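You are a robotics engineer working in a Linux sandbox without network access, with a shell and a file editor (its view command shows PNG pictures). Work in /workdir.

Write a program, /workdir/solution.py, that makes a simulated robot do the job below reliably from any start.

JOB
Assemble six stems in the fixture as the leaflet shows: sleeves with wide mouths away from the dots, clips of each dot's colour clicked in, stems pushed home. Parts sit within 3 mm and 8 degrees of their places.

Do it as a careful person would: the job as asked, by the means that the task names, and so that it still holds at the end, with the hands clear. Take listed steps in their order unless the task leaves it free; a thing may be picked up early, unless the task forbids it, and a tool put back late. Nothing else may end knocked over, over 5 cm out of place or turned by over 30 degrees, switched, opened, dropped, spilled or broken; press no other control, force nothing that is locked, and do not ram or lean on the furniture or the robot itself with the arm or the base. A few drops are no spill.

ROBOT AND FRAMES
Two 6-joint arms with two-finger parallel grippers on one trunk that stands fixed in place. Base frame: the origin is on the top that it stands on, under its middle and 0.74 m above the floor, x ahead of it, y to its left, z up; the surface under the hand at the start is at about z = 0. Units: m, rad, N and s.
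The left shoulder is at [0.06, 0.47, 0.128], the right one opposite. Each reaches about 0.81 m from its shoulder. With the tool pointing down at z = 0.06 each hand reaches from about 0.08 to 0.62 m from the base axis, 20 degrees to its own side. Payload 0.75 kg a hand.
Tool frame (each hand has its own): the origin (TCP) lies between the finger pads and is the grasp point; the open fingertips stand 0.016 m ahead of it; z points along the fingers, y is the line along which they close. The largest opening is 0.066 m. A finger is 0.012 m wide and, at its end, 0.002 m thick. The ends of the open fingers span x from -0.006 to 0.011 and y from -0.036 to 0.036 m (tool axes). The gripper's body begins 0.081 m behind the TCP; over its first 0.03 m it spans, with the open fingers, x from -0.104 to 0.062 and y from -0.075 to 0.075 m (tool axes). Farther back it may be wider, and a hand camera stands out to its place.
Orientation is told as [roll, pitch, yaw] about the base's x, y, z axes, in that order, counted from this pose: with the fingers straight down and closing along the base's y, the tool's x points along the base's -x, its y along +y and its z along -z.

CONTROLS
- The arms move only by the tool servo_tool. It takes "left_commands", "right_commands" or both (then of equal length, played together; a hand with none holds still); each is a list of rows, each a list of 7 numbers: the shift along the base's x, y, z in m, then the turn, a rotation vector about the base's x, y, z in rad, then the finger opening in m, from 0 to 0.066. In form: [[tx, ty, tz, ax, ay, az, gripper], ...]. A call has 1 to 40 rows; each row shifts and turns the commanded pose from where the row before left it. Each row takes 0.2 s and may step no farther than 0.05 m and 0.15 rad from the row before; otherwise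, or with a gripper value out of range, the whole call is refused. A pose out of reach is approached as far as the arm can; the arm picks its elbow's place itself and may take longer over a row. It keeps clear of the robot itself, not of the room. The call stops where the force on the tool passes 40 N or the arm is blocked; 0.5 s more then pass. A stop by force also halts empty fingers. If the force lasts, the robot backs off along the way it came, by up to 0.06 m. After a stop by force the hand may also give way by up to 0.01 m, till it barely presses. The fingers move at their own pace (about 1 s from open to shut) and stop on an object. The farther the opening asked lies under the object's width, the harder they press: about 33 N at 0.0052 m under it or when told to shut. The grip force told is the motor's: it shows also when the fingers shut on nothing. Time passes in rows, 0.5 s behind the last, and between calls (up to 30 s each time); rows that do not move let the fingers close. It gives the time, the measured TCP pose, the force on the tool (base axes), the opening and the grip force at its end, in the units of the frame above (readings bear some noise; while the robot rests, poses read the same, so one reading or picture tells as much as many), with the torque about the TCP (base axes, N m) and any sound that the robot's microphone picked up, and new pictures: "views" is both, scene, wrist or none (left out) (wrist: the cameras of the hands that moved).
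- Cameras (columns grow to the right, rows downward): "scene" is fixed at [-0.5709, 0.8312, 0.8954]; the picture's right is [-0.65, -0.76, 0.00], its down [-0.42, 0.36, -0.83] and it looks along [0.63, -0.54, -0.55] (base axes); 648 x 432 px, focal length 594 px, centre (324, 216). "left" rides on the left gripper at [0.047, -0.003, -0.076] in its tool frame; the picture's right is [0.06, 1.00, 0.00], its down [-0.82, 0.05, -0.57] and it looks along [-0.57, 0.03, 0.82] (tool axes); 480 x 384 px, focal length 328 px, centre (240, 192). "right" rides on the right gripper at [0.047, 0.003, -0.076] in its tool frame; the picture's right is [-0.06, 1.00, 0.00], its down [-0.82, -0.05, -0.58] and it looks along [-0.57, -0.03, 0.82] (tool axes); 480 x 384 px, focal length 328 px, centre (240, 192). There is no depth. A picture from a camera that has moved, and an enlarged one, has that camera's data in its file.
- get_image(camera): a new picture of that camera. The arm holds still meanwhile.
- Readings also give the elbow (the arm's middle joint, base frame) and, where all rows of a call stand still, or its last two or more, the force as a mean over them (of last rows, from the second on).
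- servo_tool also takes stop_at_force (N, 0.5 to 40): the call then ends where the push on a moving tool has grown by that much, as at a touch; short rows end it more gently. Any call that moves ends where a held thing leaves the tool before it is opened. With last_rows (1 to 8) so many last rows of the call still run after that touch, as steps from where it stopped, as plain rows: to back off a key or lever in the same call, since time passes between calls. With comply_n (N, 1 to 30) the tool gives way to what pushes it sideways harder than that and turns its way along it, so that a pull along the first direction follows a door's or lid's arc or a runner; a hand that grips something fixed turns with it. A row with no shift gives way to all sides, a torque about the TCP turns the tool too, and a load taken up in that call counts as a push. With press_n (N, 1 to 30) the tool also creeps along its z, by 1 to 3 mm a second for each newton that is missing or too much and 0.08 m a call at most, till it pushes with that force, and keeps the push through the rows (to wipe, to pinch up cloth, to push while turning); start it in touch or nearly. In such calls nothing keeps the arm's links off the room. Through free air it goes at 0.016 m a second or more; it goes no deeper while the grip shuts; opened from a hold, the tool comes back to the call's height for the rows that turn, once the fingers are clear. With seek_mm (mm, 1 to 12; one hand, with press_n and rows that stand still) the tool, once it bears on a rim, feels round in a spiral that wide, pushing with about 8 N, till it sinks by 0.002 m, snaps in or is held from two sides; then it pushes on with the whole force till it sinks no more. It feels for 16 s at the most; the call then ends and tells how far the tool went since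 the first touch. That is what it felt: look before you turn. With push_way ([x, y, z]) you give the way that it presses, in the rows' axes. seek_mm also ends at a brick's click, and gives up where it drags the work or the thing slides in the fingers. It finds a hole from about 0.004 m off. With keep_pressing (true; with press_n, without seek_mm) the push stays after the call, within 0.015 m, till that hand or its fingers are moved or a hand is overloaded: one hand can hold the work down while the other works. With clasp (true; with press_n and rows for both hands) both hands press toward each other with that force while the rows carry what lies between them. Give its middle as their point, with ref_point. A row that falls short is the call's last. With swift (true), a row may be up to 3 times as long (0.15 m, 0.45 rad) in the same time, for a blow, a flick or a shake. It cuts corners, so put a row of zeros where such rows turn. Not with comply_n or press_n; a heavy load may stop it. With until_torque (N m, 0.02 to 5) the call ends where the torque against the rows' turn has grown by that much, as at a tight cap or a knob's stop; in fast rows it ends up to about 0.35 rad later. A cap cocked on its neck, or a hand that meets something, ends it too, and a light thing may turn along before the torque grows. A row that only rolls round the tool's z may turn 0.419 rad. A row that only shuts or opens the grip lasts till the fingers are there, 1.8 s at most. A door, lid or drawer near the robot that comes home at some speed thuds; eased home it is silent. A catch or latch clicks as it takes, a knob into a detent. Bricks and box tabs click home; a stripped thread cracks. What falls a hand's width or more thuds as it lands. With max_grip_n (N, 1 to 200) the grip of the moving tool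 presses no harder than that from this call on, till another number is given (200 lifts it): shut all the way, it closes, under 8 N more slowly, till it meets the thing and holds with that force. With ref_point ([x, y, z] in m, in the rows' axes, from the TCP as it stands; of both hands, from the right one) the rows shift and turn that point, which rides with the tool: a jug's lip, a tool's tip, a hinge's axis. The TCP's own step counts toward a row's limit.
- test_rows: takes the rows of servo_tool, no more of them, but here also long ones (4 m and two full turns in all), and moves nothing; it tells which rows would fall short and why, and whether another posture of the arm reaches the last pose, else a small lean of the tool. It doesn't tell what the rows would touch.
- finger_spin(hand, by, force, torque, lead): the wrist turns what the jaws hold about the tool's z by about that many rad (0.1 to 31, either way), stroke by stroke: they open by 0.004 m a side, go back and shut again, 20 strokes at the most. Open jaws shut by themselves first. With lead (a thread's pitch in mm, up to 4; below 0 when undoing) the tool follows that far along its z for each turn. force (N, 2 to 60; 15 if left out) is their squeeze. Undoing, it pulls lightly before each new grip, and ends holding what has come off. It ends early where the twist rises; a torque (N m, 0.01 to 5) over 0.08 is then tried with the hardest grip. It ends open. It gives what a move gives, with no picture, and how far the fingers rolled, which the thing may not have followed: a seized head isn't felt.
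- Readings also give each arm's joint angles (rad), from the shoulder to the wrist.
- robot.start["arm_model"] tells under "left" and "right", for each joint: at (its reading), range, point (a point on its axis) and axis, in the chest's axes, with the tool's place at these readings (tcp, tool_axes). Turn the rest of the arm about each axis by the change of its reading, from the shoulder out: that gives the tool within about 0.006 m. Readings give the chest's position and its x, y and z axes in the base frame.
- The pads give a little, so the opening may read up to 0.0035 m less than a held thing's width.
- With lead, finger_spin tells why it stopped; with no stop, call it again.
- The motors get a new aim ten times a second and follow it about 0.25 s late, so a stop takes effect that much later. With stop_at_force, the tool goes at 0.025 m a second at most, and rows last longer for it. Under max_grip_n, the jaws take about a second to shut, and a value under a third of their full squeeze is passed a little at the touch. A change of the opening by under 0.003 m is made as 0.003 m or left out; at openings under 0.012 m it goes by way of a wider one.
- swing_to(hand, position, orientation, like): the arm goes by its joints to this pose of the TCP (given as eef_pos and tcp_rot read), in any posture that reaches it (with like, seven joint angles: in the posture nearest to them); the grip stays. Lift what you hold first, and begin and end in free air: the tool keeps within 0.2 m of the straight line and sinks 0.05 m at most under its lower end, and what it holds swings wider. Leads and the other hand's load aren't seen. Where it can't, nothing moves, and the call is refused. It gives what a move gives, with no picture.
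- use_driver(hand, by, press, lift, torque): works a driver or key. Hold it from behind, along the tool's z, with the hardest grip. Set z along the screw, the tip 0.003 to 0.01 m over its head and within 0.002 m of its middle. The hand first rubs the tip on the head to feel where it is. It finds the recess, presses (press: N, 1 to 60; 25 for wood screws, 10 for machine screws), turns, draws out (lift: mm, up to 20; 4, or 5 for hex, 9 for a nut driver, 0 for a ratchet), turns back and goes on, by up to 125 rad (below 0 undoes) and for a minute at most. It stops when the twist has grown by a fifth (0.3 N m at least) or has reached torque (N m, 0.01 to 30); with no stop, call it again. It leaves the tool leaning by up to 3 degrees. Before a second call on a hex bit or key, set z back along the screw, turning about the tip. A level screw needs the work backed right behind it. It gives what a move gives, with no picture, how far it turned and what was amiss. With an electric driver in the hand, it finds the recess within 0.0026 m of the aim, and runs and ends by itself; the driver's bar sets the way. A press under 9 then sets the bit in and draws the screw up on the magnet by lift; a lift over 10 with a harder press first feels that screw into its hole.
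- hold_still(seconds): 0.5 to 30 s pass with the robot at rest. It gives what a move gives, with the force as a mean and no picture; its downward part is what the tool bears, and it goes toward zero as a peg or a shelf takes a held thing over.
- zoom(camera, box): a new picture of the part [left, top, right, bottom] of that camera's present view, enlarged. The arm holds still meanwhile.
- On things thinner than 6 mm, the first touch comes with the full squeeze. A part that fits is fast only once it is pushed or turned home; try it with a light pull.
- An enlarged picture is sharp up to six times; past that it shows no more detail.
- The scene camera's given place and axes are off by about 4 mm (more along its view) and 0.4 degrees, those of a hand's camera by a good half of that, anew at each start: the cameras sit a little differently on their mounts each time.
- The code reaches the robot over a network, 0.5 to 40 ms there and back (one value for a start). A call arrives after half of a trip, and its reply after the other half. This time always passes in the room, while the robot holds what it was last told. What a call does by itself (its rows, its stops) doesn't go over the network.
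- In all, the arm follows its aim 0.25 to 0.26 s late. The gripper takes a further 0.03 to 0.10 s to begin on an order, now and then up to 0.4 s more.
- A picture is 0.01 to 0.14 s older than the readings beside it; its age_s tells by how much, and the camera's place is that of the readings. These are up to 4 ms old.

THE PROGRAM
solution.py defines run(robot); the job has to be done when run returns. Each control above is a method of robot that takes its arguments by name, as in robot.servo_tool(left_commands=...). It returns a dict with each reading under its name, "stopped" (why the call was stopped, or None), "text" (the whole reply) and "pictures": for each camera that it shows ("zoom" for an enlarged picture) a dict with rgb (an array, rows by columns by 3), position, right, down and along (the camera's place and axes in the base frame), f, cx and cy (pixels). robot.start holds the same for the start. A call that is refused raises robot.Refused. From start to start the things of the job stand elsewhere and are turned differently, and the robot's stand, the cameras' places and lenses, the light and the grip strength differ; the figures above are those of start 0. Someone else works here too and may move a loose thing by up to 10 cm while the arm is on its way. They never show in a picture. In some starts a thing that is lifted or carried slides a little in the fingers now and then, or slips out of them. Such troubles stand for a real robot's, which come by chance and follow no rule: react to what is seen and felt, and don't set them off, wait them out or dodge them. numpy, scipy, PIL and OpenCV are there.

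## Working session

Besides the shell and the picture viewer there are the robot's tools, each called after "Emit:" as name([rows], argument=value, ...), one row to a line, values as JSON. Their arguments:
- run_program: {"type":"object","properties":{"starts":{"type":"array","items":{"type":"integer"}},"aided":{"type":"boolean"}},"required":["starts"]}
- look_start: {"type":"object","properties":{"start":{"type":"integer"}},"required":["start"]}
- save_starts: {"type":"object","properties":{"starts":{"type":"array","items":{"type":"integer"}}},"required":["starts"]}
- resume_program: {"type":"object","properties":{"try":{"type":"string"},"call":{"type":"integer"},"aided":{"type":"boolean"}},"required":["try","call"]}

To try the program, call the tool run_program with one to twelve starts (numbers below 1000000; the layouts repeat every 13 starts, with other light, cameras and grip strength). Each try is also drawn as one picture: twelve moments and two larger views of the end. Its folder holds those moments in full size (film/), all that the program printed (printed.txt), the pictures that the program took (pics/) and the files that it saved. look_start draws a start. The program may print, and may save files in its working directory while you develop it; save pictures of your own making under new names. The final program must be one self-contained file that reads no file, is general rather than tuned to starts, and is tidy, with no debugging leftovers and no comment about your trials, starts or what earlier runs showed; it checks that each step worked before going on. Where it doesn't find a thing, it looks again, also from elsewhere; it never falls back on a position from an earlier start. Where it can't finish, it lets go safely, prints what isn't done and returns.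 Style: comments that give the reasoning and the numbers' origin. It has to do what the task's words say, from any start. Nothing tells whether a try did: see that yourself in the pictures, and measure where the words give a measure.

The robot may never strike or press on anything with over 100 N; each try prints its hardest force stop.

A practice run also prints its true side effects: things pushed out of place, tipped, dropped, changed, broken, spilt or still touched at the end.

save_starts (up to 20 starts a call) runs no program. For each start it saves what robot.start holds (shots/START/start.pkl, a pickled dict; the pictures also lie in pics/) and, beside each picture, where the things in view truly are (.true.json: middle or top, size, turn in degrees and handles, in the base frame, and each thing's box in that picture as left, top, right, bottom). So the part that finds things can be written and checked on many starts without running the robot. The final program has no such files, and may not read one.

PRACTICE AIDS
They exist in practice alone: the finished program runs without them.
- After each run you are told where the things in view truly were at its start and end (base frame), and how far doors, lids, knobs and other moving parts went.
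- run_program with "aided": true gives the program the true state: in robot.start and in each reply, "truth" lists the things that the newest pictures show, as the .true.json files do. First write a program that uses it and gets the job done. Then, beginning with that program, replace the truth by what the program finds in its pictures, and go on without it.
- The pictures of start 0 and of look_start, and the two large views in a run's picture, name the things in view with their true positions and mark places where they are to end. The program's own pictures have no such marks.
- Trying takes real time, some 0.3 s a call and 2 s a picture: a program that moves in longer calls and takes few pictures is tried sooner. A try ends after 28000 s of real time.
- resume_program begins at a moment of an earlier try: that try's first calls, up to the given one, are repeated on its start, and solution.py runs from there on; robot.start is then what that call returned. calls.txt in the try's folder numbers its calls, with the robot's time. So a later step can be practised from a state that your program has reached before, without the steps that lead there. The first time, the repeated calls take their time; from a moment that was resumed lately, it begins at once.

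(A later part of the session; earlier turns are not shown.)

```bash
cd /workdir; ls; ls dev runs | head -100; wc -l dev/p*.py dev/hooks.py; cat dev/mk.sh
```

```text
__pycache__
dev
dev_022
pics
runs
shots
solution.py
start0
tmp
dev:
col.py
err0.py
err1.py
fing0.py
fingfit.py
fixfit.py
fk0.py
hooks.py
kin0.py
lag.py
leaf.py
mk.sh
p1_geom.py
p2_vision.py
p3_shapes.py
p4_arm.py
p5_plan.py
p6_job.py
parts.py
raw.py
rematch.py
shapefit.py
stiff.py
t_body.py
t_find.py
t_fix.py
t_plan.py
t_room.py
vis0.py
x1.py
x2.py
x3.py
x4.py
x5.py
x6.py
x7.py
x8.py
x9.py

runs:
002_start7
003_start7
004_start7
005_start7
006_start7
007_start7
008_start7
009_start7
010_start7
011_start7
012_start7
013_start7
014_start7
015_start7
016_start7
017_start7
018_start7
019_start7
020_start7
021_start7
022_start7
023_start7
024_start7
025_start0
025_start2
025_start20
026_start7
027_start2
027_start5
027_start7
027_start8
  159 dev/p1_geom.py
  212 dev/p2_vision.py
  142 dev/p3_shapes.py
  295 dev/p4_arm.py
  224 dev/p5_plan.py
  486 dev/p6_job.py
   69 dev/parts.py
  130 dev/hooks.py
 1717 total
#!/bin/bash
cd /workdir; cat dev/p1_geom.py dev/p2_vision.py dev/p3_shapes.py dev/p4_arm.py dev/p5_plan.py dev/p6_job.py $(for f in "$@"; do echo dev/$f.py; done) > solution.py; python3 -m py_compile solution.py
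```

```bash
cd /workdir; cat dev/p1_geom.py dev/p2_vision.py
```

```text
from collections import namedtuple
from itertools import product

import cv2
import numpy as np
from scipy.linalg import block_diag
from scipy.spatial.transform import Rotation

# ----------------------------------------------------------------------------- poses
# Lengths are in mm throughout; only the calls to the robot use metres. A pose is a
# 4 x 4 matrix, a twist is [shift in mm, rotation vector in rad].

DEG = np.pi / 180
DOWN = np.diag([-1.0, 1.0, -1.0])       # the tool's axes at roll = pitch = yaw = 0


def pose(R=None, p=(0, 0, 0)):
    T = np.eye(4)
    T[:3, 3] = p
    if R is not None:
        T[:3, :3] = R
    return T


def shift(x=0.0, y=0.0, z=0.0):
    return pose(None, (x, y, z))


def turn(x=0.0, y=0.0, z=0.0):
    return pose(cv2.Rodrigues(np.array([x, y, z], float))[0])


def inv(T):
    return pose(T[:3, :3].T, -T[:3, :3].T @ T[:3, 3])


def apply(T, points):
    return np.asarray(points, float) @ T[:3, :3].T + T[:3, 3]


def rotvec(T):
    return Rotation.from_matrix(T[:3, :3]).as_rotvec()


def twist(T):
    return np.r_[T[:3, 3], rotvec(T)]


def untwist(d):
    return shift(*d[:3]) @ turn(*d[3:])


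def gap(A, B):
    """The twist in the base's axes that takes pose A to pose B."""
    return np.r_[B[:3, 3] - A[:3, 3], rotvec(B @ inv(A))]


def nudge(T, d):
    """Pose T moved by a twist in the base's axes."""
    return pose(turn(*d[3:])[:3, :3] @ T[:3, :3], T[:3, 3] + d[:3])


def heading(T):
    return np.arctan2(T[1, 0], T[0, 0])


def level(T, z=None):
    """Pose T laid flat, optionally at height z."""
    return shift(T[0, 3], T[1, 3], T[2, 3] if z is None else z) @ turn(z=heading(T))


def spread(x, y, z, roll, pitch, yaw):
    """Standard deviations of a pose along and about its own axes, from mm and degrees."""
    return np.array([x, y, z, roll * DEG, pitch * DEG, yaw * DEG])


def norm(v):
    return float(np.linalg.norm(v))


def axes_pose(axes, p):
    U, _, V = np.linalg.svd(np.array(axes, float).T)    # the readings are rounded
    return pose(U @ V, p)


# ----------------------------------------------------------------------------- shapes

class Shape:
    """A rigid thing as the edges that show in a picture and the solids that hide them."""

    def __init__(self):
        self.marks = np.zeros((0, 6))       # points on sharp edges, with their tangents
        self.boxes = np.zeros((0, 2, 3))
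        self.tubes = []                     # round bodies about x: x0, r0, x1, r1, points

    def line(self, a, b, count):
        a, b = np.array(a, float), np.array(b, float)
        points = a + np.outer((np.arange(count) + 0.5) / count, b - a)
        self._add(points, np.tile((b - a) / norm(b - a), (count, 1)))

    def chain(self, corners, counts):
        for i, count in enumerate(counts):
            self.line(corners[i], corners[(i + 1) % len(corners)], count)

    def arc(self, centre, u, v, radius, count, start=-180, end=180):
        a = (start + (end - start) * (np.arange(count)[:, None] + 0.5) / count) * DEG
        self._add(centre + radius * (np.cos(a) * u + np.sin(a) * v), np.cos(a) * v - np.sin(a) * u)

    def ring(self, x, radius, count, half=180):
        """A circle about x, or the part of it within `half` degrees of the top."""
        self.arc(np.array([x, 0, 0]), np.array([0, 0, 1]), np.array([0, 1, 0]), radius, count, -half, half)

    def box(self, a, b):
        self.boxes = np.vstack([self.boxes, [[np.minimum(a, b), np.maximum(a, b)]]])

    def tube(self, x0, r0, x1, r1, count):
        self.tubes.append((x0, r0, x1, r1, count))

    def _add(self, points, tangents):
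        self.marks = np.vstack([self.marks, np.hstack([points, tangents])])

    def all_edges(self, eye):
        """The sharp edges and the outlines of the round bodies as seen from the eye."""
        rows = [self.marks]
        for x0, r0, x1, r1, count in self.tubes:
            slope = (r1 - r0) / (x1 - x0)
            cosine = (r0 + slope * (eye[0] - x0)) / np.hypot(eye[1], eye[2])
            t = (np.arange(count)[:, None] + 0.5) / max(count, 1)
            for side in (-1, 1):
                a = np.arctan2(eye[2], eye[1]) + side * np.arccos(np.clip(cosine, -1, 1))
                along = np.array([1, slope * np.cos(a), slope * np.sin(a)])
                first = np.array([x0, r0 * np.cos(a), r0 * np.sin(a)])
                rows.append(np.hstack([first + t * (x1 - x0) * along, np.tile(along / norm(along), (count, 1))]))
        return np.vstack(rows)

    def edges(self, eye):
        rows = self.all_edges(eye)
        return rows[~self.hides(rows[:, :3], eye)]

    def hides(self, points, eye, margin=-0.3):
        """Which points a solid hides from the eye. Solids are grown by the margin: shrunk a
        little so as not to hide their own edges, grown to keep clear of another thing's."""
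        way = eye - points
        way[np.abs(way) < 1e-6] = 1e-6
        hidden = np.zeros(len(points), bool)
        if len(self.boxes):
            a = (self.boxes[:, 0] - margin - points[:, None]) / way[:, None]
            b = (self.boxes[:, 1] + margin - points[:, None]) / way[:, None]
            near, far = np.minimum(a, b).max(2), np.maximum(a, b).min(2)
            hidden = ((far > near) & (far > 0)).any(1)
        for x0, r0, x1, r1, _ in self.tubes:
            a = (min(x0, x1) - margin - points[:, 0]) / way[:, 0]
            b = (max(x0, x1) + margin - points[:, 0]) / way[:, 0]
            near, far = np.maximum(np.minimum(a, b), 0), np.maximum(a, b)
            closest = -(points[:, 1:] * way[:, 1:]).sum(1) / (way[:, 1:] ** 2).sum(1)
            across = points[:, 1:] + np.clip(closest, near, far)[:, None] * way[:, 1:]
            hidden |= (far > near) & (np.hypot(*across.T) < min(r0, r1) + margin)
        return hidden


# ----------------------------------------------------------------------------- pictures

FAINT = 0.03        # a slope of 3 % per pixel is half believed to be an edge: thrice the grain

# Colours as log(red / green), log(blue / green). They lie at least 0.28 apart, and a
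# camera's cast shifts them by less than 0.1.
PALETTE = {"grey": (0, -0.03), "table": (-0.2, -0.22), "wood": (0.24, -0.36), "orange": (0.6, -0.66),
           "red": (0.75, -0.1), "green": (-0.52, -0.44), "blue": (-0.33, 0.42)}


class Picture:
    """A hand camera's picture. Points given to it are in the camera's own frame."""

    def __init__(self, data):
        self.rgb = np.asarray(data["rgb"])
        self.f = data["f"]
        self.centre = np.array([data["cx"], data["cy"]]) - 0.5
        self.size = np.array(self.rgb.shape[1::-1])
        # In logarithms a contrast does not depend on how bright the light is; the offset
        # keeps the grain of dark parts from counting as contrast.
        self.log = cv2.GaussianBlur(np.log(self.rgb.astype(np.float32) + 20), (0, 0), 0.7)
        self.free = np.ones(self.rgb.shape[:2], np.uint8)
        self._maps = self._colours = None

    def project(self, points):
        return points[..., :2] / np.maximum(points[..., 2:], 1) * self.f + self.centre

    def rays(self, pixels):
        flat = (np.asarray(pixels, float) - self.centre) / self.f
        return np.concatenate([flat, np.ones_like(flat[..., :1])], -1)

    def cover(self, polygon):
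        """Leave out what lies behind this polygon, and 3 px of blur round it."""
        corners = np.round(self.project(polygon)).astype(np.int32)
        cv2.fillPoly(self.free, [corners], 0)
        cv2.polylines(self.free, [corners], True, 0, 6)

    def shows(self, pixels):
        i = np.clip(np.round(pixels).astype(int), 0, self.size - 1)
        return (i > 2).all(-1) & (i < self.size - 3).all(-1) & (self.free[i[..., 1], i[..., 0]] > 0)

    def colours(self):
        """For each pixel, the index of the nearest colour of the palette."""
        if self._colours is None:
            log = np.log(cv2.GaussianBlur(self.rgb.astype(np.float32), (0, 0), 1.0) + 10)
            tint = log[..., [0, 2]] - log[..., 1:2]
            self._colours = ((tint[:, :, None] - np.float32(list(PALETTE.values()))) ** 2).sum(3).argmin(2)
        return self._colours

    def share(self, colour, points):
        """What share of these points shows this colour; 0 if hardly any is in view."""
        pixels = self.project(points)
        u, v = np.round(pixels[self.shows(pixels)]).astype(int).T
        return float(np.mean(self.colours()[v, u] == list(PALETTE).index(colour))) if len(u) > len(points) / 4 else 0.0

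    def patches(self, camera, colour, length, width, height):
        """Poses in the world, best first, where a level rectangle of this size has this
        colour and its surroundings have not. Which end is which is left open."""
        like = self.colours() == list(PALETTE).index(colour)
        layers = np.dstack([like * self.free, self.free]).astype(np.float32)
        distance = (height - camera[2, 3]) / camera[2, 2]
        cell = max(distance / 200, min(width / 6, 5))
        count = int(2.2 * distance / cell)
        lens = np.array([[self.f, 0, self.centre[0]], [0, self.f, self.centre[1]], [0, 0, 1]])
        margin = min(0.45 * width + 2, 10)
        boxes = [(int((length + m) / cell) | 1, int((width + m) / cell) | 1) for m in (0, 2 * margin, 4 * margin)]
        found = []
        for yaw in np.linspace(0, np.pi, int(np.clip(2.5 * length / width, 16, 72)), endpoint=False):
            plane = shift(*apply(camera, (0, 0, distance))) @ turn(z=yaw) @ shift(-count * cell / 2, -count * cell / 2)
            warp = lens @ (inv(camera) @ plane)[:3, [0, 1, 3]] * [cell, cell, 1]
            flat = cv2.warpPerspective(layers, warp, (count, count), flags=cv2.WARP_INVERSE_MAP | cv2.INTER_LINEAR)
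            inner, middle, outer = (cv2.boxFilter(flat, -1, box, normalize=False, borderType=cv2.BORDER_CONSTANT)
                                    for box in boxes)
            ring, in_view = outer - middle, inner[..., 1] / np.prod(boxes[0])
            score = (inner[..., 0] / (inner[..., 1] + 1e-3) - ring[..., 0] / (ring[..., 1] + 1e-3)) * np.sqrt(np.abs(in_view))
            score = cv2.GaussianBlur(score * (in_view > 0.5), (0, 0), 0.6)
            for v, u in np.argwhere((score > 0.45) & (score >= cv2.dilate(score, np.ones(boxes[0][::-1])))):
                found.append((score[v, u], plane @ shift(u * cell, v * cell)))
        kept = []
        for _, T in sorted(found, key=lambda item: -item[0]):
            if not any((np.abs(apply(inv(other), T[:3, 3])[:2]) < (0.6 * length, width + 4)).all() for other in kept):
                kept.append(T)
        return kept

    def edge_maps(self):
        """For eight directions, how surely each pixel lies on an edge with that normal."""
        if self._maps is None:
            gx, gy = cv2.Sobel(self.log, -1, 1, 0) / 8, cv2.Sobel(self.log, -1, 0, 1) / 8
            xx, xy, yy = (gx * gx).mean(2), (gx * gy).mean(2), (gy * gy).mean(2)
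            self._maps = []
            for a in np.arange(8) * np.pi / 4:
                swing = (xx - yy) / 2 * np.float32(np.cos(a)) + xy * np.float32(np.sin(a))
                across, along = (np.sqrt(np.maximum((xx + yy) / 2 + s * swing, 0)) for s in (1, -1))
                excess = np.maximum(across - along, 0) ** 2
                self._maps.append(excess / (excess + np.float32(FAINT ** 2)) * self.free)
        return self._maps

    def nearest_edges(self, pixels, normals, sigma):
        """How far along each normal the likeliest edge lies, and how likely it is."""
        reach = np.ceil(2.5 * sigma) + 1
        steps = np.arange(-reach - 1, reach + 1.01, 0.5)
        line = pixels[:, None] + normals[:, None] * steps[:, None]
        beside = normals[:, None, ::-1] * [-1, 1]
        profile = sum(cv2.remap(self.log, (line + s * beside).astype(np.float32), None, cv2.INTER_LINEAR,
                                borderMode=cv2.BORDER_REPLICATE) for s in (-1.5, 0, 1.5)) / 3
        slope = np.sqrt((((profile[:, 4:] - profile[:, :-4]) / 2) ** 2).mean(2))
        before, here, after = slope[:, :-2], slope[:, 1:-1], slope[:, 2:]
        offsets = steps[3:-3] + 0.25 * (before - after) / np.minimum(before - 2 * here + after, -1e-9)
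        peaks = (here >= before) & (here > after) & (here > FAINT / 3) & self.shows(line[:, 3:-3])
        likely = peaks * here ** 2 / (here ** 2 + FAINT ** 2) * np.exp(-0.5 * (offsets / sigma).clip(-9, 9) ** 2)
        best = np.arange(len(pixels)), likely.argmax(1)
        return np.where(likely[best] > 0, offsets[best], 0), likely[best]


class Match:
    """Fits a shape's edges to a picture, starting from a guess of its pose in the camera.

    The guess comes with a covariance along the shape's own axes. Blockers are other things
    (shape, pose in the camera) that may hide parts of it. Afterwards `pose` is the result,
    `information` what the picture alone tells about it, `score` the share of the edges in
    view that are there, `seen` their number and `whole` their share of all that face the camera."""

    def __init__(self, picture, shape, guess, covariance, blockers=()):
        self.picture, self.shape, self.blockers = picture, shape, blockers
        self.guess, self.covariance = guess, covariance
        self.pose, self.information = guess, np.zeros((6, 6))
        self.score, self.seen, self.whole, self.merit = 0.0, 0, 0.0, -np.inf
        for start, sigma in self._starts():
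            self._refine(start, sigma)

    def _view(self, T):
        """The edge points in sight: pixels, normals, and the pixels' derivatives by a twist."""
        edges = self.shape.edges(inv(T)[:3, 3])
        points = apply(T, edges[:, :3])
        keep = points[:, 2] > 20
        for shape, place in self.blockers:
            keep &= ~shape.hides(apply(inv(place), points), inv(place)[:3, 3], 0.7)
        edges, points = edges[keep], points[keep]
        pixels = self.picture.project(points)
        lens = np.concatenate([np.tile(np.eye(2), (len(points), 1, 1)), -points[:, :2, None] / points[:, 2:, None]], 2)
        by_shift = lens @ T[:3, :3] * (self.picture.f / points[:, 2, None, None])
        tangents = (by_shift @ edges[:, 3:, None])[..., 0]
        normals = tangents[:, ::-1] * [1, -1] / (np.linalg.norm(tangents, axis=1, keepdims=True) + 1e-9)
        return pixels, normals, np.concatenate([by_shift, np.cross(edges[:, None, :3], by_shift)], 2)

    def _starts(self):
        """Where the guess is looser than an edge search can span, try a grid of poses within
        2.5 sigma, each at every shift in the picture, and start from the best few."""
        pixels, normals, slopes = self._view(self.guess)
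        inside = self.picture.shows(pixels)
        if inside.sum() < 10:
            return []
        root = np.linalg.cholesky(self.covariance)
        slopes = slopes[inside] @ root
        across = (normals[inside, None] @ slopes)[:, 0]
        if norm(across) / np.sqrt(len(across)) < 1.2:
            return [(self.guess, 2.0)]
        shifting = slopes.mean(0)
        others = np.linalg.svd(shifting)[2][2:].T
        _, sizes, modes = np.linalg.svd(across @ others / np.sqrt(len(across)), full_matrices=False)
        pitch = 2.0
        while np.prod(2 * np.floor(2.5 * sizes / pitch) + 1) > 130:
            pitch *= 1.1
        axes = [np.arange(-np.floor(2.5 * s / pitch), np.floor(2.5 * s / pitch) + 1) * pitch / max(s, 1e-9) for s in sizes]
        grid = np.stack(np.meshgrid(*axes), -1).reshape(-1, 4)
        grid = grid[np.linalg.norm(grid, axis=1) < 3] @ modes @ others.T
        reach = int(min(3 * np.linalg.norm(shifting, axis=1).max() + 2, 60))
        maps = [np.pad(cv2.GaussianBlur(m, (0, 0), 0.5 * pitch), 2 * reach) for m in self.picture.edge_maps()]
        moves = np.stack(np.meshgrid(*[np.arange(-reach, reach + 1)] * 2), -1) @ np.linalg.pinv(shifting).T
        found = []
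        for deviation in grid:
            pixels, normals, _ = self._view(self.guess @ untwist(root @ deviation))
            kinds = np.round(np.arctan2(normals[:, 1], normals[:, 0]) * 8 / np.pi).astype(int) % 8
            near = ((pixels > -reach) & (pixels < self.picture.size + reach - 1)).all(1)
            stride = near.sum() // 250 + 1
            votes = np.zeros(moves.shape[:2], np.float32)
            for (u, v), kind in zip(np.round(pixels[near][::stride]).astype(int) + reach, kinds[near][::stride]):
                votes += maps[kind][v:v + 2 * reach + 1, u:u + 2 * reach + 1]
            votes *= stride * np.exp(-0.01 * ((moves + deviation) ** 2).sum(2))
            best = np.unravel_index(votes.argmax(), votes.shape)
            found.append((votes[best], deviation + moves[best]))
        found.sort(key=lambda item: -item[0])
        return [(self.guess @ untwist(root @ deviation), 1.2 * pitch) for _, deviation in found[:4]]

    def _refine(self, T, first_sigma):
        """Gauss-Newton steps on the edges' offsets, with an ever narrower search."""
        # A seventh unknown is how many pixels fatter shade and blur make the thing look,
        # lest that be taken for its being nearer.
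        stiffness, fat = block_diag(np.linalg.inv(self.covariance), 1 / 0.5 ** 2), 0.0
        for sigma in np.r_[np.geomspace(first_sigma, 1.0, 6), 1.0, 1.0]:
            pixels, normals, slopes = self._view(T)
            inside = self.picture.shows(pixels)
            if inside.sum() < 10:
                return
            pixels, normals = pixels[inside], normals[inside]
            outward = np.sign(((pixels - pixels.mean(0)) * normals).sum(1))
            offsets, likely = self.picture.nearest_edges(pixels + fat * outward[:, None] * normals, normals, sigma)
            rows = np.c_[(normals[:, None] @ slopes[inside])[:, 0], outward]
            deviation, step = np.r_[twist(inv(self.guess) @ T), fat], np.zeros(7)
            # Neighbouring points err alike, so together they count as 40 at most, of 0.4 px each.
            trust = likely * min(1, 40 / len(rows)) / 0.4 ** 2
            for _ in range(3):
                weights = trust / (1 + ((offsets - rows @ step) / (0.7 * sigma)) ** 2)
                normal = rows.T * weights @ rows
                step = np.linalg.solve(normal + stiffness, rows.T @ (weights * offsets) - stiffness @ deviation)
            T, fat = T @ untwist(step[:6]), fat + step[6]
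        information = normal[:6, :6] - np.outer(normal[6, :6], normal[6, :6]) / (normal[6, 6] + stiffness[6, 6])
        merit = likely.sum() * likely.mean() * np.exp(-0.005 * deviation @ stiffness @ deviation)
        if merit > self.merit:
            self.pose, self.information, self.merit = T, information, merit
            self.score, self.seen, self.whole = likely.mean(), len(likely), inside.mean()
```

```bash
cd /workdir; cat dev/p3_shapes.py dev/p4_arm.py
```

```text
# ----------------------------------------------------------------------------- the things
# All sizes are the things' own, measured in close-up pictures. The world is the fixture's
# frame: origin on the table under its middle, x along the row of bays, the dots towards -y.

PITCH = 48.0                                # from bay to bay
PLATE, BEAM, POSTS = 12.0, 29.6, 45.4       # heights of the fixture's three levels
DOT_Y, DOT_RADIUS = -72.0, 8.4
SLEEVE_AXIS = 12.5                          # above whatever a sleeve lies on
STEM_AXIS, CLIP_MIDDLE = 5.5, 3.5           # likewise
SEAT = 42.5                                 # height of a seated sleeve's axis
POCKET = 3.0                                # the pocket's middle, along the sleeve
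RACK = 16.5                                 # height of the board on which the clips wait


def bay_x(bay):
    return PITCH * (bay - 2.5)


def fixture_shape():
    shape = Shape()
    shape.box((-149.5, -99.3, 0), (149.5, 67.6, PLATE))
    shape.chain([(-149.5, -99.3, PLATE), (149.5, -99.3, PLATE), (149.5, 67.6, PLATE), (-149.5, 67.6, PLATE)],
                [50, 30, 50, 30])
    for x in map(bay_x, range(6)):
        shape.arc(np.array([x, DOT_Y, PLATE]), *np.eye(3)[:2], DOT_RADIUS, 16)
        shape.box((x - 7.9, -56, PLATE), (x + 7.9, 56, BEAM))
        for sx in (-1, 1):
            shape.line((x + sx * 7.9, -40.15, BEAM), (x + sx * 7.9, 40.15, BEAM), 16)
            for sy in (-1, 1):
                def at(across, along, z):
                    return x + sx * across, sy * along, z
                # A block under each end of the beam carries two L-shaped posts.
                shape.box(at(0, 40.15, PLATE), at(19.4, 56, BEAM))
                shape.box(at(15.15, 40.15, PLATE), at(19.4, 56, POSTS))
                shape.box(at(11.95, 51.7, PLATE), at(19.4, 56, POSTS))
                outline = [(19.4, 56), (11.95, 56), (11.95, 51.7), (15.15, 51.7), (15.15, 40.15), (19.4, 40.15)]
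                shape.chain([at(a, b, POSTS) for a, b in outline], [3, 1, 1, 4, 1, 6])
                shape.chain([at(0, 56, PLATE), at(19.4, 56, PLATE), at(19.4, 56, POSTS)], [4, 6])
                shape.chain([at(7.9, 40.15, PLATE), at(19.4, 40.15, PLATE), at(19.4, 40.15, POSTS)], [2, 6])
                shape.chain([at(0, 56, BEAM), at(11.95, 56, BEAM), at(11.95, 56, POSTS)], [3, 3])
                shape.line(at(7.9, 40.15, BEAM), at(15.15, 40.15, BEAM), 2)
    return shape


def sleeve_shape():
    """x runs from the wide mouth to the narrow one, and the clip's pocket faces up."""
    shape = Shape()
    wide, waist, narrow, rib = 13.4, 11.65, 11.95, 13.4
    near, far, floor, rails = -6.5, 12.4, 8.7, 10.85        # the pocket
    for end, radius, mouth in ((-1, wide, 9.5), (1, narrow, 8.0)):
        shape.tube(end * 51, radius - 1.3, end * 49.7, radius, 1)
        shape.ring(end * 49.7, radius, 24)
        shape.ring(end * 51, radius - 1.3, 24)
        shape.ring(end * 51, mouth, 20)
    shape.tube(-49.7, wide, -11.15, wide, 14)
    shape.tube(-11.15, waist, near, waist, 2)
    shape.tube(far, waist, 24, waist, 0)
    shape.tube(24, narrow, 49.7, narrow, 10)
    shape.ring(-11.15, wide, 14, 80)
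    shape.ring(-11.15, waist, 10, 70)
    for a, b in ((14.55, 17.1), (21.3, 23.95)):
        shape.tube(a, rib, b, rib, 0)
        shape.ring(a, rib, 12, 75)
        shape.ring(b, rib, 12, 75)
    shape.box((near, -8, -8), (far, 8, floor))
    for x in (near, far):
        shape.ring(x, waist, 6, 30)
        shape.line((x, -6.4, floor), (x, 6.4, floor), 5)
    for s in (-1, 1):
        for a, b in ((-13.9, -11.3), (14.55, 17.1), (21.3, 23.95)):     # lugs at the sides
            shape.box((a, 0, -3.3), (b, s * 16.55, 3.3))
            shape.chain([(a, s * 13, 3.3), (a, s * 16.55, 3.3), (b, s * 16.55, 3.3), (b, s * 13, 3.3)], [2, 2, 2])
            for x in (a, b):
                shape.chain([(x, s * 16.55, 3.3), (x, s * 16.55, -3.3), (x, s * 13, -3.3)], [2, 2])
        shape.box((near, s * 6.4, 0), (far, s * 8.2, rails))
        shape.chain([(near, s * 6.4, rails), (far, s * 6.4, rails), (far, s * 8.2, rails), (near, s * 8.2, rails)],
                    [8, 1, 8, 1])
        shape.line((near, s * 6.4, floor), (far, s * 6.4, floor), 6)
    return shape


def stem_shape():
    """x runs from the forked head to the tip; the fork's slot is upright."""
    shape = Shape()
    profile = [(108, 2.7), (106, 4.5), (-68.8, 4.5), (-72.3, 7.0), (-75.9, 5.8), (-85.0, 5.8)]
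    for a, b, count in zip(profile, profile[1:], (2, 45, 2, 2, 4)):
        shape.tube(*a, *b, count)
    shape.ring(108, 2.7, 10)
    shape.ring(106, 4.5, 12)
    shape.ring(-72.3, 7.0, 8, 90)
    for a, b, y0, y1, z, counts in ((-85.0, -92.9, -8.2, 8.2, 5.0, [2, 6, 2, 6]),       # the collar
                                    (-92.9, -108, 2.9, 7.25, 4.8, [5, 2, 5]),           # the prongs
                                    (-92.9, -108, -2.9, -7.25, 4.8, [5, 2, 5])):
        shape.box((a, y0, -z), (b, y1, z))
        for s in (-1, 1):
            shape.chain([(a, y0, s * z), (b, y0, s * z), (b, y1, s * z), (a, y1, s * z)], counts)
        for y in (y0, y1):
            shape.line((b, y, -z), (b, y, z), 3)
    return shape


def clip_shape():
    """A frame that is open towards +x, where its roller sits."""
    shape = Shape()
    x, y, z, inner, back = 8.5, 5.4, 3.5, 3.7, -5.4
    shape.box((-x, -y, -z), (back, y, z))
    shape.box((-x, -y, -z), (2, y, -1))
    shape.chain([(x, inner, z), (x, y, z), (-x, y, z), (-x, -y, z), (x, -y, z), (x, -inner, z), (back, -inner, z),
                 (back, inner, z)], [1, 10, 7, 10, 1, 8, 5, 8])
    shape.line((-x, -y, -z), (-x, y, -z), 7)
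    for s in (-1, 1):
        shape.box((-x, s * inner, -z), (x, s * y, z))
        shape.chain([(-x, s * y, z), (-x, s * y, -z), (x, s * y, -z), (x, s * y, z)], [4, 10, 4])
        shape.chain([(x, s * y, -z), (x, s * inner, -z), (x, s * inner, z)], [1, 4])
    return shape


def leaflet_shape():
    """The origin is the middle of its foot; it leans back by 30 degrees."""
    shape = Shape()
    shape.chain([(0, 210, 0), (151, 210, 263), (151, -210, 263), (0, -210, 0)], [40] * 4)
    return shape


def finger_shape(opening):
    """The fingers' sharp outlines in the hand's frame."""
    shape = Shape()
    for s in (-1, 1):
        y = opening / 2
        shape.chain([(-22.97, s * (y + 5.03), -50), (-4.97, s * y, 0), (4.97, s * y, 0), (4.97, s * (y + 1.78), 0),
                     (9.92, s * (y + 13), -25)], [25, 10, 2, 16])
    return shape


def finger_shadows(opening):
    """Two polygons in the hand's frame that cover all that the camera sees of the fingers."""
    outline = np.array([(-30, 7, -70), (-5, 0, 0), (5, 0, 0), (5, 1.8, 0), (14, 21, -44), (15, 70, -44), (-30, 70, -70)])
    return [(outline + (0, opening / 2, 0)) * (1, s, 1) for s in (-1, 1)]


FIXTURE, SLEEVE, STEM, CLIP, LEAFLET = fixture_shape(), sleeve_shape(), stem_shape(), clip_shape(), leaflet_shape()

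# ----------------------------------------------------------------------------- the arms
# The hand's frame has the tool's axes, with its origin between the fingertips.

FINGERTIPS = shift(3.8, 0, 16)
MOUNTS = {      # the cameras in the hand's frame, from the robot's description
    "left": shift(43.2, -2.76, -91.5) @ turn(*np.array([-28.1, -26.43, 83.63]) * DEG),
    "right": shift(43.2, 2.76, -91.5) @ turn(*np.array([-26.86, -28.55, 90.23]) * DEG)}
JOINTS = [0, 1, 3, 4, 5, 6]     # of the seven readings; the third is a dummy
SWING = (-1.13, 1.35)           # rad; beyond these test_rows says that the arm would meet the body

GAINS = np.array([80, 230, 230, 50, 50, 26]) * 1e3   # N mm / rad; the joints' stiffness
SLACK = np.array([4, 12, 8, 1.5, 3, 4]) * 1e-3      # rad; most of each joint's dead band by friction

# The readings are off by several degrees and millimetres. A Kalman filter learns why from
# every picture of a known thing. Its parts, with their standard deviations beforehand:
OFFSETS, SAG, WRIST, STAND, LOCAL = slice(0, 6), slice(6, 8), slice(8, 14), slice(14, 20), slice(20, 26)
DOUBT = np.r_[np.array([1.5, 1, 1, 2.5, 2.5, 2.5]) * DEG,    # each joint's zero
              np.array([1.0, 1.0]) * DEG,                    # shoulder and elbow at full stretch
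              spread(2, 2, 2, 1, 1, 1),                      # the hand on its wrist
              spread(1, 1, 2, 0.1, 0.1, 0.1),                # the arm's base in the world
              spread(0.6, 0.6, 0.8, 0.15, 0.15, 0.15)]       # the rest, which varies with posture

Sighting = namedtuple("Sighting", "pose score whole merit state doubt")


class Mishap(Exception):
    """A step did not go as planned; it may be tried again."""


def hand_pose(x=0.0, y=0.0, z=0.0, yaw=0.0, pitch=0.0, roll=0.0):
    """Fingers down, the camera looking along `yaw`; a positive pitch tips its view down."""
    return shift(x, y, z) @ turn(z=yaw) @ turn(y=pitch) @ turn(x=roll) @ pose(DOWN)


def split(step, pace):
    """A twist as rows of at most `pace` mm; none if it is next to nothing."""
    count = int(np.ceil(max(norm(step[:3]) / pace, norm(step[3:]) / 0.1) - 1e-3))
    return [step / max(count, 1)] * count


class Arm:
    def __init__(self, robot, side):
        self.robot, self.side = robot, side
        model, chest = robot.start["arm_model"][side], np.array(robot.start["chest position"])
        self.axes = np.array([np.array(model["axis"][j]) / norm(model["axis"][j]) for j in JOINTS])
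        self.pivots = (np.array(model["point"])[JOINTS] + chest) * 1000
        self.limits = np.vstack([SWING, np.array(model["range"])[JOINTS[1:]]])
        self.home_q = np.array(model["at"])[JOINTS]
        self.home = axes_pose(model["tool_axes"], (np.array(model["tcp"]) + chest) * 1000)
        self.wrist = apply(inv(self.home @ FINGERTIPS), self.pivots[4])     # in the hand's frame
        self.mount = MOUNTS[side]
        self.base = np.eye(4)               # the robot's base frame in the world
        self.state, self.doubt = np.zeros(26), np.diag(DOUBT ** 2)
        self.opening = 66.0                 # as last ordered
        self.q = self.home_q
        self.lead = np.zeros(6)             # how far each joint's aim is ahead of the joint
        self.load = None                    # the part between the fingers,
        self.held = None                    # its pose in the hand's frame,
        self.gripped = 0.0                  # and what the fingers read when they took it
        self.sounds = ""
        self._note(robot.start)

    # ---- where the hand is

    def _note(self, reply):
        side = self.side
        q = np.array(reply[side + "_joint angles"])[JOINTS]
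        # What the model can't explain fades over about half a radian of joint travel.
        keep = np.ones(26)
        keep[LOCAL] = np.exp(-norm(q - self.q) / 0.6)
        self.state = self.state * keep
        self.doubt = self.doubt * np.outer(keep, keep) + np.diag((1 - keep ** 2) * DOUBT ** 2)
        self.q = q
        R = Rotation.from_euler("xyz", reply[side + "_tcp_rot"]).as_matrix() @ DOWN
        # The pose is read more finely than the joints, so the difference is carried along.
        self.finer = gap(self._chain(q)[0], pose(R, np.array(reply[side + "_eef_pos"]) * 1000))
        self.width = reply[side + "_gripper_width"] * 1000
        self.force = self.base[:3, :3] @ reply[side + "_force"]

    def _chain(self, q):
        """The tool's pose in the base frame for these joint angles, and its Jacobian."""
        R, p, axes, pivots = np.eye(3), np.zeros(3), [], []
        for axis, pivot, angle in zip(self.axes, self.pivots, q - self.home_q):
            axes.append(R @ axis)
            pivots.append(R @ pivot + p)
            R = R @ cv2.Rodrigues(axis * angle)[0]
            p = pivots[-1] - R @ pivot
        tool = pose(R, p) @ self.home
        return tool, np.vstack([np.cross(axes, tool[:3, 3] - pivots).T, np.transpose(axes)])

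    def _true(self, q, state):
        """The hand's pose in the world when the joints read q."""
        bent = q + state[OFFSETS]
        bent[1:3] -= state[SAG] * self._chain(q)[1][2, 1:3] / 600      # by the weight's lever
        tool = nudge(self._chain(bent)[0], self.finer)
        return nudge(untwist(state[STAND]) @ self.base @ tool @ FINGERTIPS @ untwist(state[WRIST]), state[LOCAL])

    @property
    def hand(self):
        return self._true(self.q, self.state)

    @property
    def camera(self):
        return self.hand @ self.mount

    def links(self, q):
        """Points along the forearm in the world, from the upper arm's far corner (300 mm
        from the shoulder, straight up when that joint reads 0) to the wrist."""
        swing = q[0] * self.axes[0, 2]
        corner = self.pivots[1] + 300 * np.r_[np.sin(q[1]) * np.array([np.cos(swing), np.sin(swing)]), np.cos(q[1])]
        return apply(self.base, np.linspace(corner, apply(self._chain(q)[0] @ FINGERTIPS, self.wrist), 6))

    def anchor(self, base, loose):
        """Move the world's origin: the robot's base frame lies at this pose in it, this surely."""
        self.base = base
        self.doubt[STAND, STAND] += np.diag(loose ** 2)

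    def joints_for(self, hand, near=None):
        """The joint readings that put the hand at this pose, or None. Without `near`, the
        search starts with the elbow up and the wrist's last joint in mid range."""
        q = near
        if near is None:
            here = apply(inv(self.base) @ hand, self.wrist) - self.pivots[1]
            q = np.array([np.arctan2(here[1], here[0]) * self.axes[0, 2], 0.3, 1.5, 0, 1.35, 0])
            if not SWING[0] - 0.15 < q[0] < SWING[1] + 0.15:
                return None
            q[5] = twist(inv(self._true(q, self.state)) @ hand)[5] * np.sign(self.axes[5] @ self.home[:3, 2])
        for _ in range(25):
            error = gap(inv(self.base) @ self._true(q, self.state) @ inv(FINGERTIPS), inv(self.base) @ hand @ inv(FINGERTIPS))
            if norm(error[:3]) < 0.03 and norm(error[3:]) < 2e-4:
                q = np.r_[q[:5], np.angle(np.exp(1j * q[5]))]
                return q if (q > self.limits[:, 0]).all() and (q < self.limits[:, 1]).all() else None
            step = np.linalg.solve(self._chain(q + self.state[OFFSETS])[1], error)
            q = q + step / max(1, np.abs(step).max() / 0.4)
            if q[2] < 0.1:      # the elbow is straight: out of reach
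                return None
        return None

    # ---- looking

    def picture(self):
        picture = Picture(self.robot.get_image(camera=self.side)["pictures"][self.side])
        for polygon in finger_shadows(self.width):
            picture.cover(apply(inv(self.mount), polygon))
        return picture

    def find_mount(self):
        """The camera sits a little differently each time; the open fingers show how."""
        picture = Picture(self.robot.get_image(camera=self.side)["pictures"][self.side])
        match = Match(picture, finger_shape(self.width), inv(MOUNTS[self.side]),
                      np.diag(spread(2.5, 2, 3, 0.3, 0.3, 0.3) ** 2))
        if match.score > 0.6:
            self.mount = inv(match.pose)
        return match.score > 0.6

    def sight(self, picture, shape, guess, loose, blockers=()):
        """Match a thing near the guess (a pose in the world; `loose` is its spread). The
        difference is shared between the thing and the filter, by how unsure each is."""
        def seen(x):
            return inv(self._true(self.q, self.state + x[:26]) @ self.mount) @ guess @ untwist(x[26:])
        expected = seen(np.zeros(32))
        slopes = np.array([twist(inv(expected) @ seen(d)) for d in np.eye(32) * 1e-4]).T / 1e-4
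        doubt = block_diag(self.doubt, np.diag(loose ** 2))
        joint = slopes @ doubt @ slopes.T + np.diag(spread(0.1, 0.1, 0.1, 0.03, 0.03, 0.03) ** 2)
        view = inv(self.camera)
        match = Match(picture, shape, expected, joint, [(s, view @ T) for s, T in blockers])
        gain, x = doubt @ slopes.T @ np.linalg.inv(joint), np.zeros(32)
        for _ in range(3):
            x = gain @ (twist(inv(seen(x)) @ match.pose) + slopes @ x)
        shrink = match.information @ np.linalg.inv(np.eye(6) + joint @ match.information)
        return Sighting(guess @ untwist(x[26:]), match.score if match.seen >= 25 else 0.0, match.whole, match.merit,
                        self.state + x[:26], (doubt - doubt @ slopes.T @ shrink @ slopes @ doubt)[:26, :26])

    def locate(self, picture, shape, guesses, loose, blockers=(), enough=0.45):
        """The thing's pose in the world, from the guess that fits best, or None. If it is
        there, the filter learns from it."""
        best = max((self.sight(picture, shape, guess, loose, blockers) for guess in guesses), key=lambda s: s.merit)
        if best.score < enough:
            return None
        self.state, self.doubt = best.state, best.doubt
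        self.base, self.state[STAND] = untwist(self.state[STAND]) @ self.base, 0
        return best.pose

    def locate_held(self, picture, shape, guess, loose, enough=0.4):
        """The same for a thing between the fingers; poses are in the hand's frame."""
        match = Match(picture, shape, inv(self.mount) @ guess, np.diag(loose ** 2))
        return self.mount @ match.pose if match.score >= enough and match.seen >= 20 else None

    def aimed(self, hand, point):
        """This pose slid sideways until the point shows just short of the fingertips, in the
        part of the picture that the fingers leave free (5 to 25 degrees off the hand's z)."""
        eye, ray = apply(hand, self.mount[:3, 3]), hand[:3, :3] @ (-np.tan(17 * DEG), 0, 1)
        return shift(*(point - eye - ray * (point[2] - eye[2]) / ray[2])) @ hand

    # ---- moving

    def along(self, start, goal):
        """Hand poses and joints about every 40 mm or 0.25 rad of the way that `go` takes."""
        q0, q1 = self.joints_for(start), self.joints_for(goal)
        if q0 is None or q1 is None:
            yield goal, None
            return
        count, q = int(max(norm(gap(start, goal)[:3]) / 40, np.abs(q1 - q0).max() / 0.25)) + 1, q0
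        for t in np.arange(1, count + 1) / count:
            hand = pose(self._true(q0 + t * (q1 - q0), self.state)[:3, :3], start[:3, 3] + t * gap(start, goal)[:3])
            q = self.joints_for(hand, q)
            yield hand, q

    def _steps(self, q0, q1, pace):
        """A straight line for the tool, turned as the joints would turn it, so that the
        wrist goes round the way that it can. `pace` is in mm a row."""
        first, last = self._chain(q0)[0], self._chain(q1)[0]
        count = int(max(norm(last[:3, 3] - first[:3, 3]) / pace, np.abs(q1 - q0).max() / 0.2)) + 1
        while True:
            path = [pose(self._chain(q0 + t * (q1 - q0))[0][:3, :3], first[:3, 3] + t * (last[:3, 3] - first[:3, 3]))
                    for t in np.linspace(0, 1, count + 1)]
            steps = np.array([gap(a, b) for a, b in zip(path, path[1:])])
            if np.linalg.norm(steps[:, 3:], axis=1).max() < 0.14:       # the controls allow 0.15
                return steps
            count += 1 + count // 10

    def _send(self, steps):
        """Play these steps. What the joints don't follow of them is kept in mind as lead."""
        rows = [[*map(float, step[:3] / 1000), *map(float, step[3:]), self.opening / 1000] for step in steps]
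        self.lead = self.lead + np.linalg.solve(self._chain(self.q)[1], np.sum(steps, 0))
        for i in range(0, len(rows), 40):
            before = self.q
            reply = self.robot.servo_tool(**{self.side + "_commands": rows[i:i + 40]}, views="none")
            self._note(reply)
            self.sounds += str(reply.get("heard") or "")
            self.lead -= self.q - before
            if reply["stopped"]:
                self.lead = np.zeros(6)
                raise Mishap(f"the {self.side} arm was stopped")

    def go(self, hand, pace=45.0):
        """Move by the difference between where the hand is and this pose. A joint that turns
        back first gets its dead band on top, or the hand would swerve by several mm."""
        before = self.q
        q = self.joints_for(hand, before if norm(gap(self.hand, hand)[3:]) < 0.5 else None)
        if q is None:
            raise Mishap(f"the {self.side} arm can't reach")
        steps = self._steps(before, q, pace)
        first, last = self._chain(before)[1], self._chain(q)[1]
        going, ending = (np.linalg.solve(J, step) * len(steps) for J, step in ((first, steps[0]), (last, steps[-1])))
        early = np.where(np.abs(going) > 0.002, np.sign(going) * SLACK, np.clip(self.lead, -SLACK, SLACK))
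        late = np.where(np.abs(ending) > 0.02, np.sign(ending) * SLACK, early)
        self._send([*split(first @ (early - self.lead), 25), *steps, *split(last @ (late - early), 25)])
        self.lead = np.where(np.abs(self.q - before) > 0.005, late, np.clip(self.lead, -SLACK, SLACK))
        if norm(gap(self.hand, hand)[:3]) > 30:
            raise Mishap(f"the {self.side} arm did not get there")

    def sink(self, hand, pace=4.0):
        """A short, nearly vertical move. The wrist takes out the level error by tilting the hand
        a fraction of a degree, so that the big joints with their wide dead bands need not turn back."""
        now, upright = apply(self.hand, self.wrist), apply(hand, self.wrist)
        tilt = np.cross(upright - hand[:3, 3], (now - upright) * (1, 1, 0)) / norm(self.wrist) ** 2
        self.go(nudge(hand, np.r_[0, 0, 0, tilt * min(1, 1.2 * DEG / (norm(tilt) + 1e-9))]), pace)

    def settle(self, hand, within, tries=4):
        """Soft joints with friction stop a millimetre or so off, so go again until the hand is
        close enough. `within` holds the tolerances across the table and in height."""
        for _ in range(tries):
            error = gap(self.hand, hand)
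            if norm(error[:2]) < within[0] and abs(error[2]) < within[1]:
                return
            # A height that is good enough is left alone.
            self.sink(shift(z=-error[2] * (abs(error[2]) < within[1])) @ hand, 8)

    def feel(self, way, distance, step=3.0):
        """Advance in steps until the hand lags 2.5 mm behind them, and take the lag back.
        The force readings are too full of friction to tell a light touch. True if it touched."""
        start, ordered = self.hand[:3, 3], 0.0
        while ordered < distance:
            self._send([np.r_[self.base[:3, :3].T @ way * step, 0, 0, 0]])
            ordered += step
            lag = ordered - (self.hand[:3, 3] - start) @ way
            if lag > 2.5:
                self._send([np.r_[self.base[:3, :3].T @ way * -lag, 0, 0, 0]])
                return True
        return False

    def lean(self, force):
        """Push with this much more force, until the next `go`. The arm is five times softer
        sideways than outwards, so each joint is wound up by its own share of the load."""
        J = self._chain(self.q)[1]
        force = self.base[:3, :3].T @ force
        lever = (self._chain(self.q)[0] @ FINGERTIPS)[:3, 3] - self._chain(self.q)[0][:3, 3]
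        self._send(split(J @ (J.T @ np.r_[force, np.cross(lever, force)] / GAINS), 8))

    def grip(self, opening):
        """Open or shut. A row that only changes the grip lasts until the fingers are there."""
        self.opening = float(opening)
        self._send(np.zeros((1, 6)))
```

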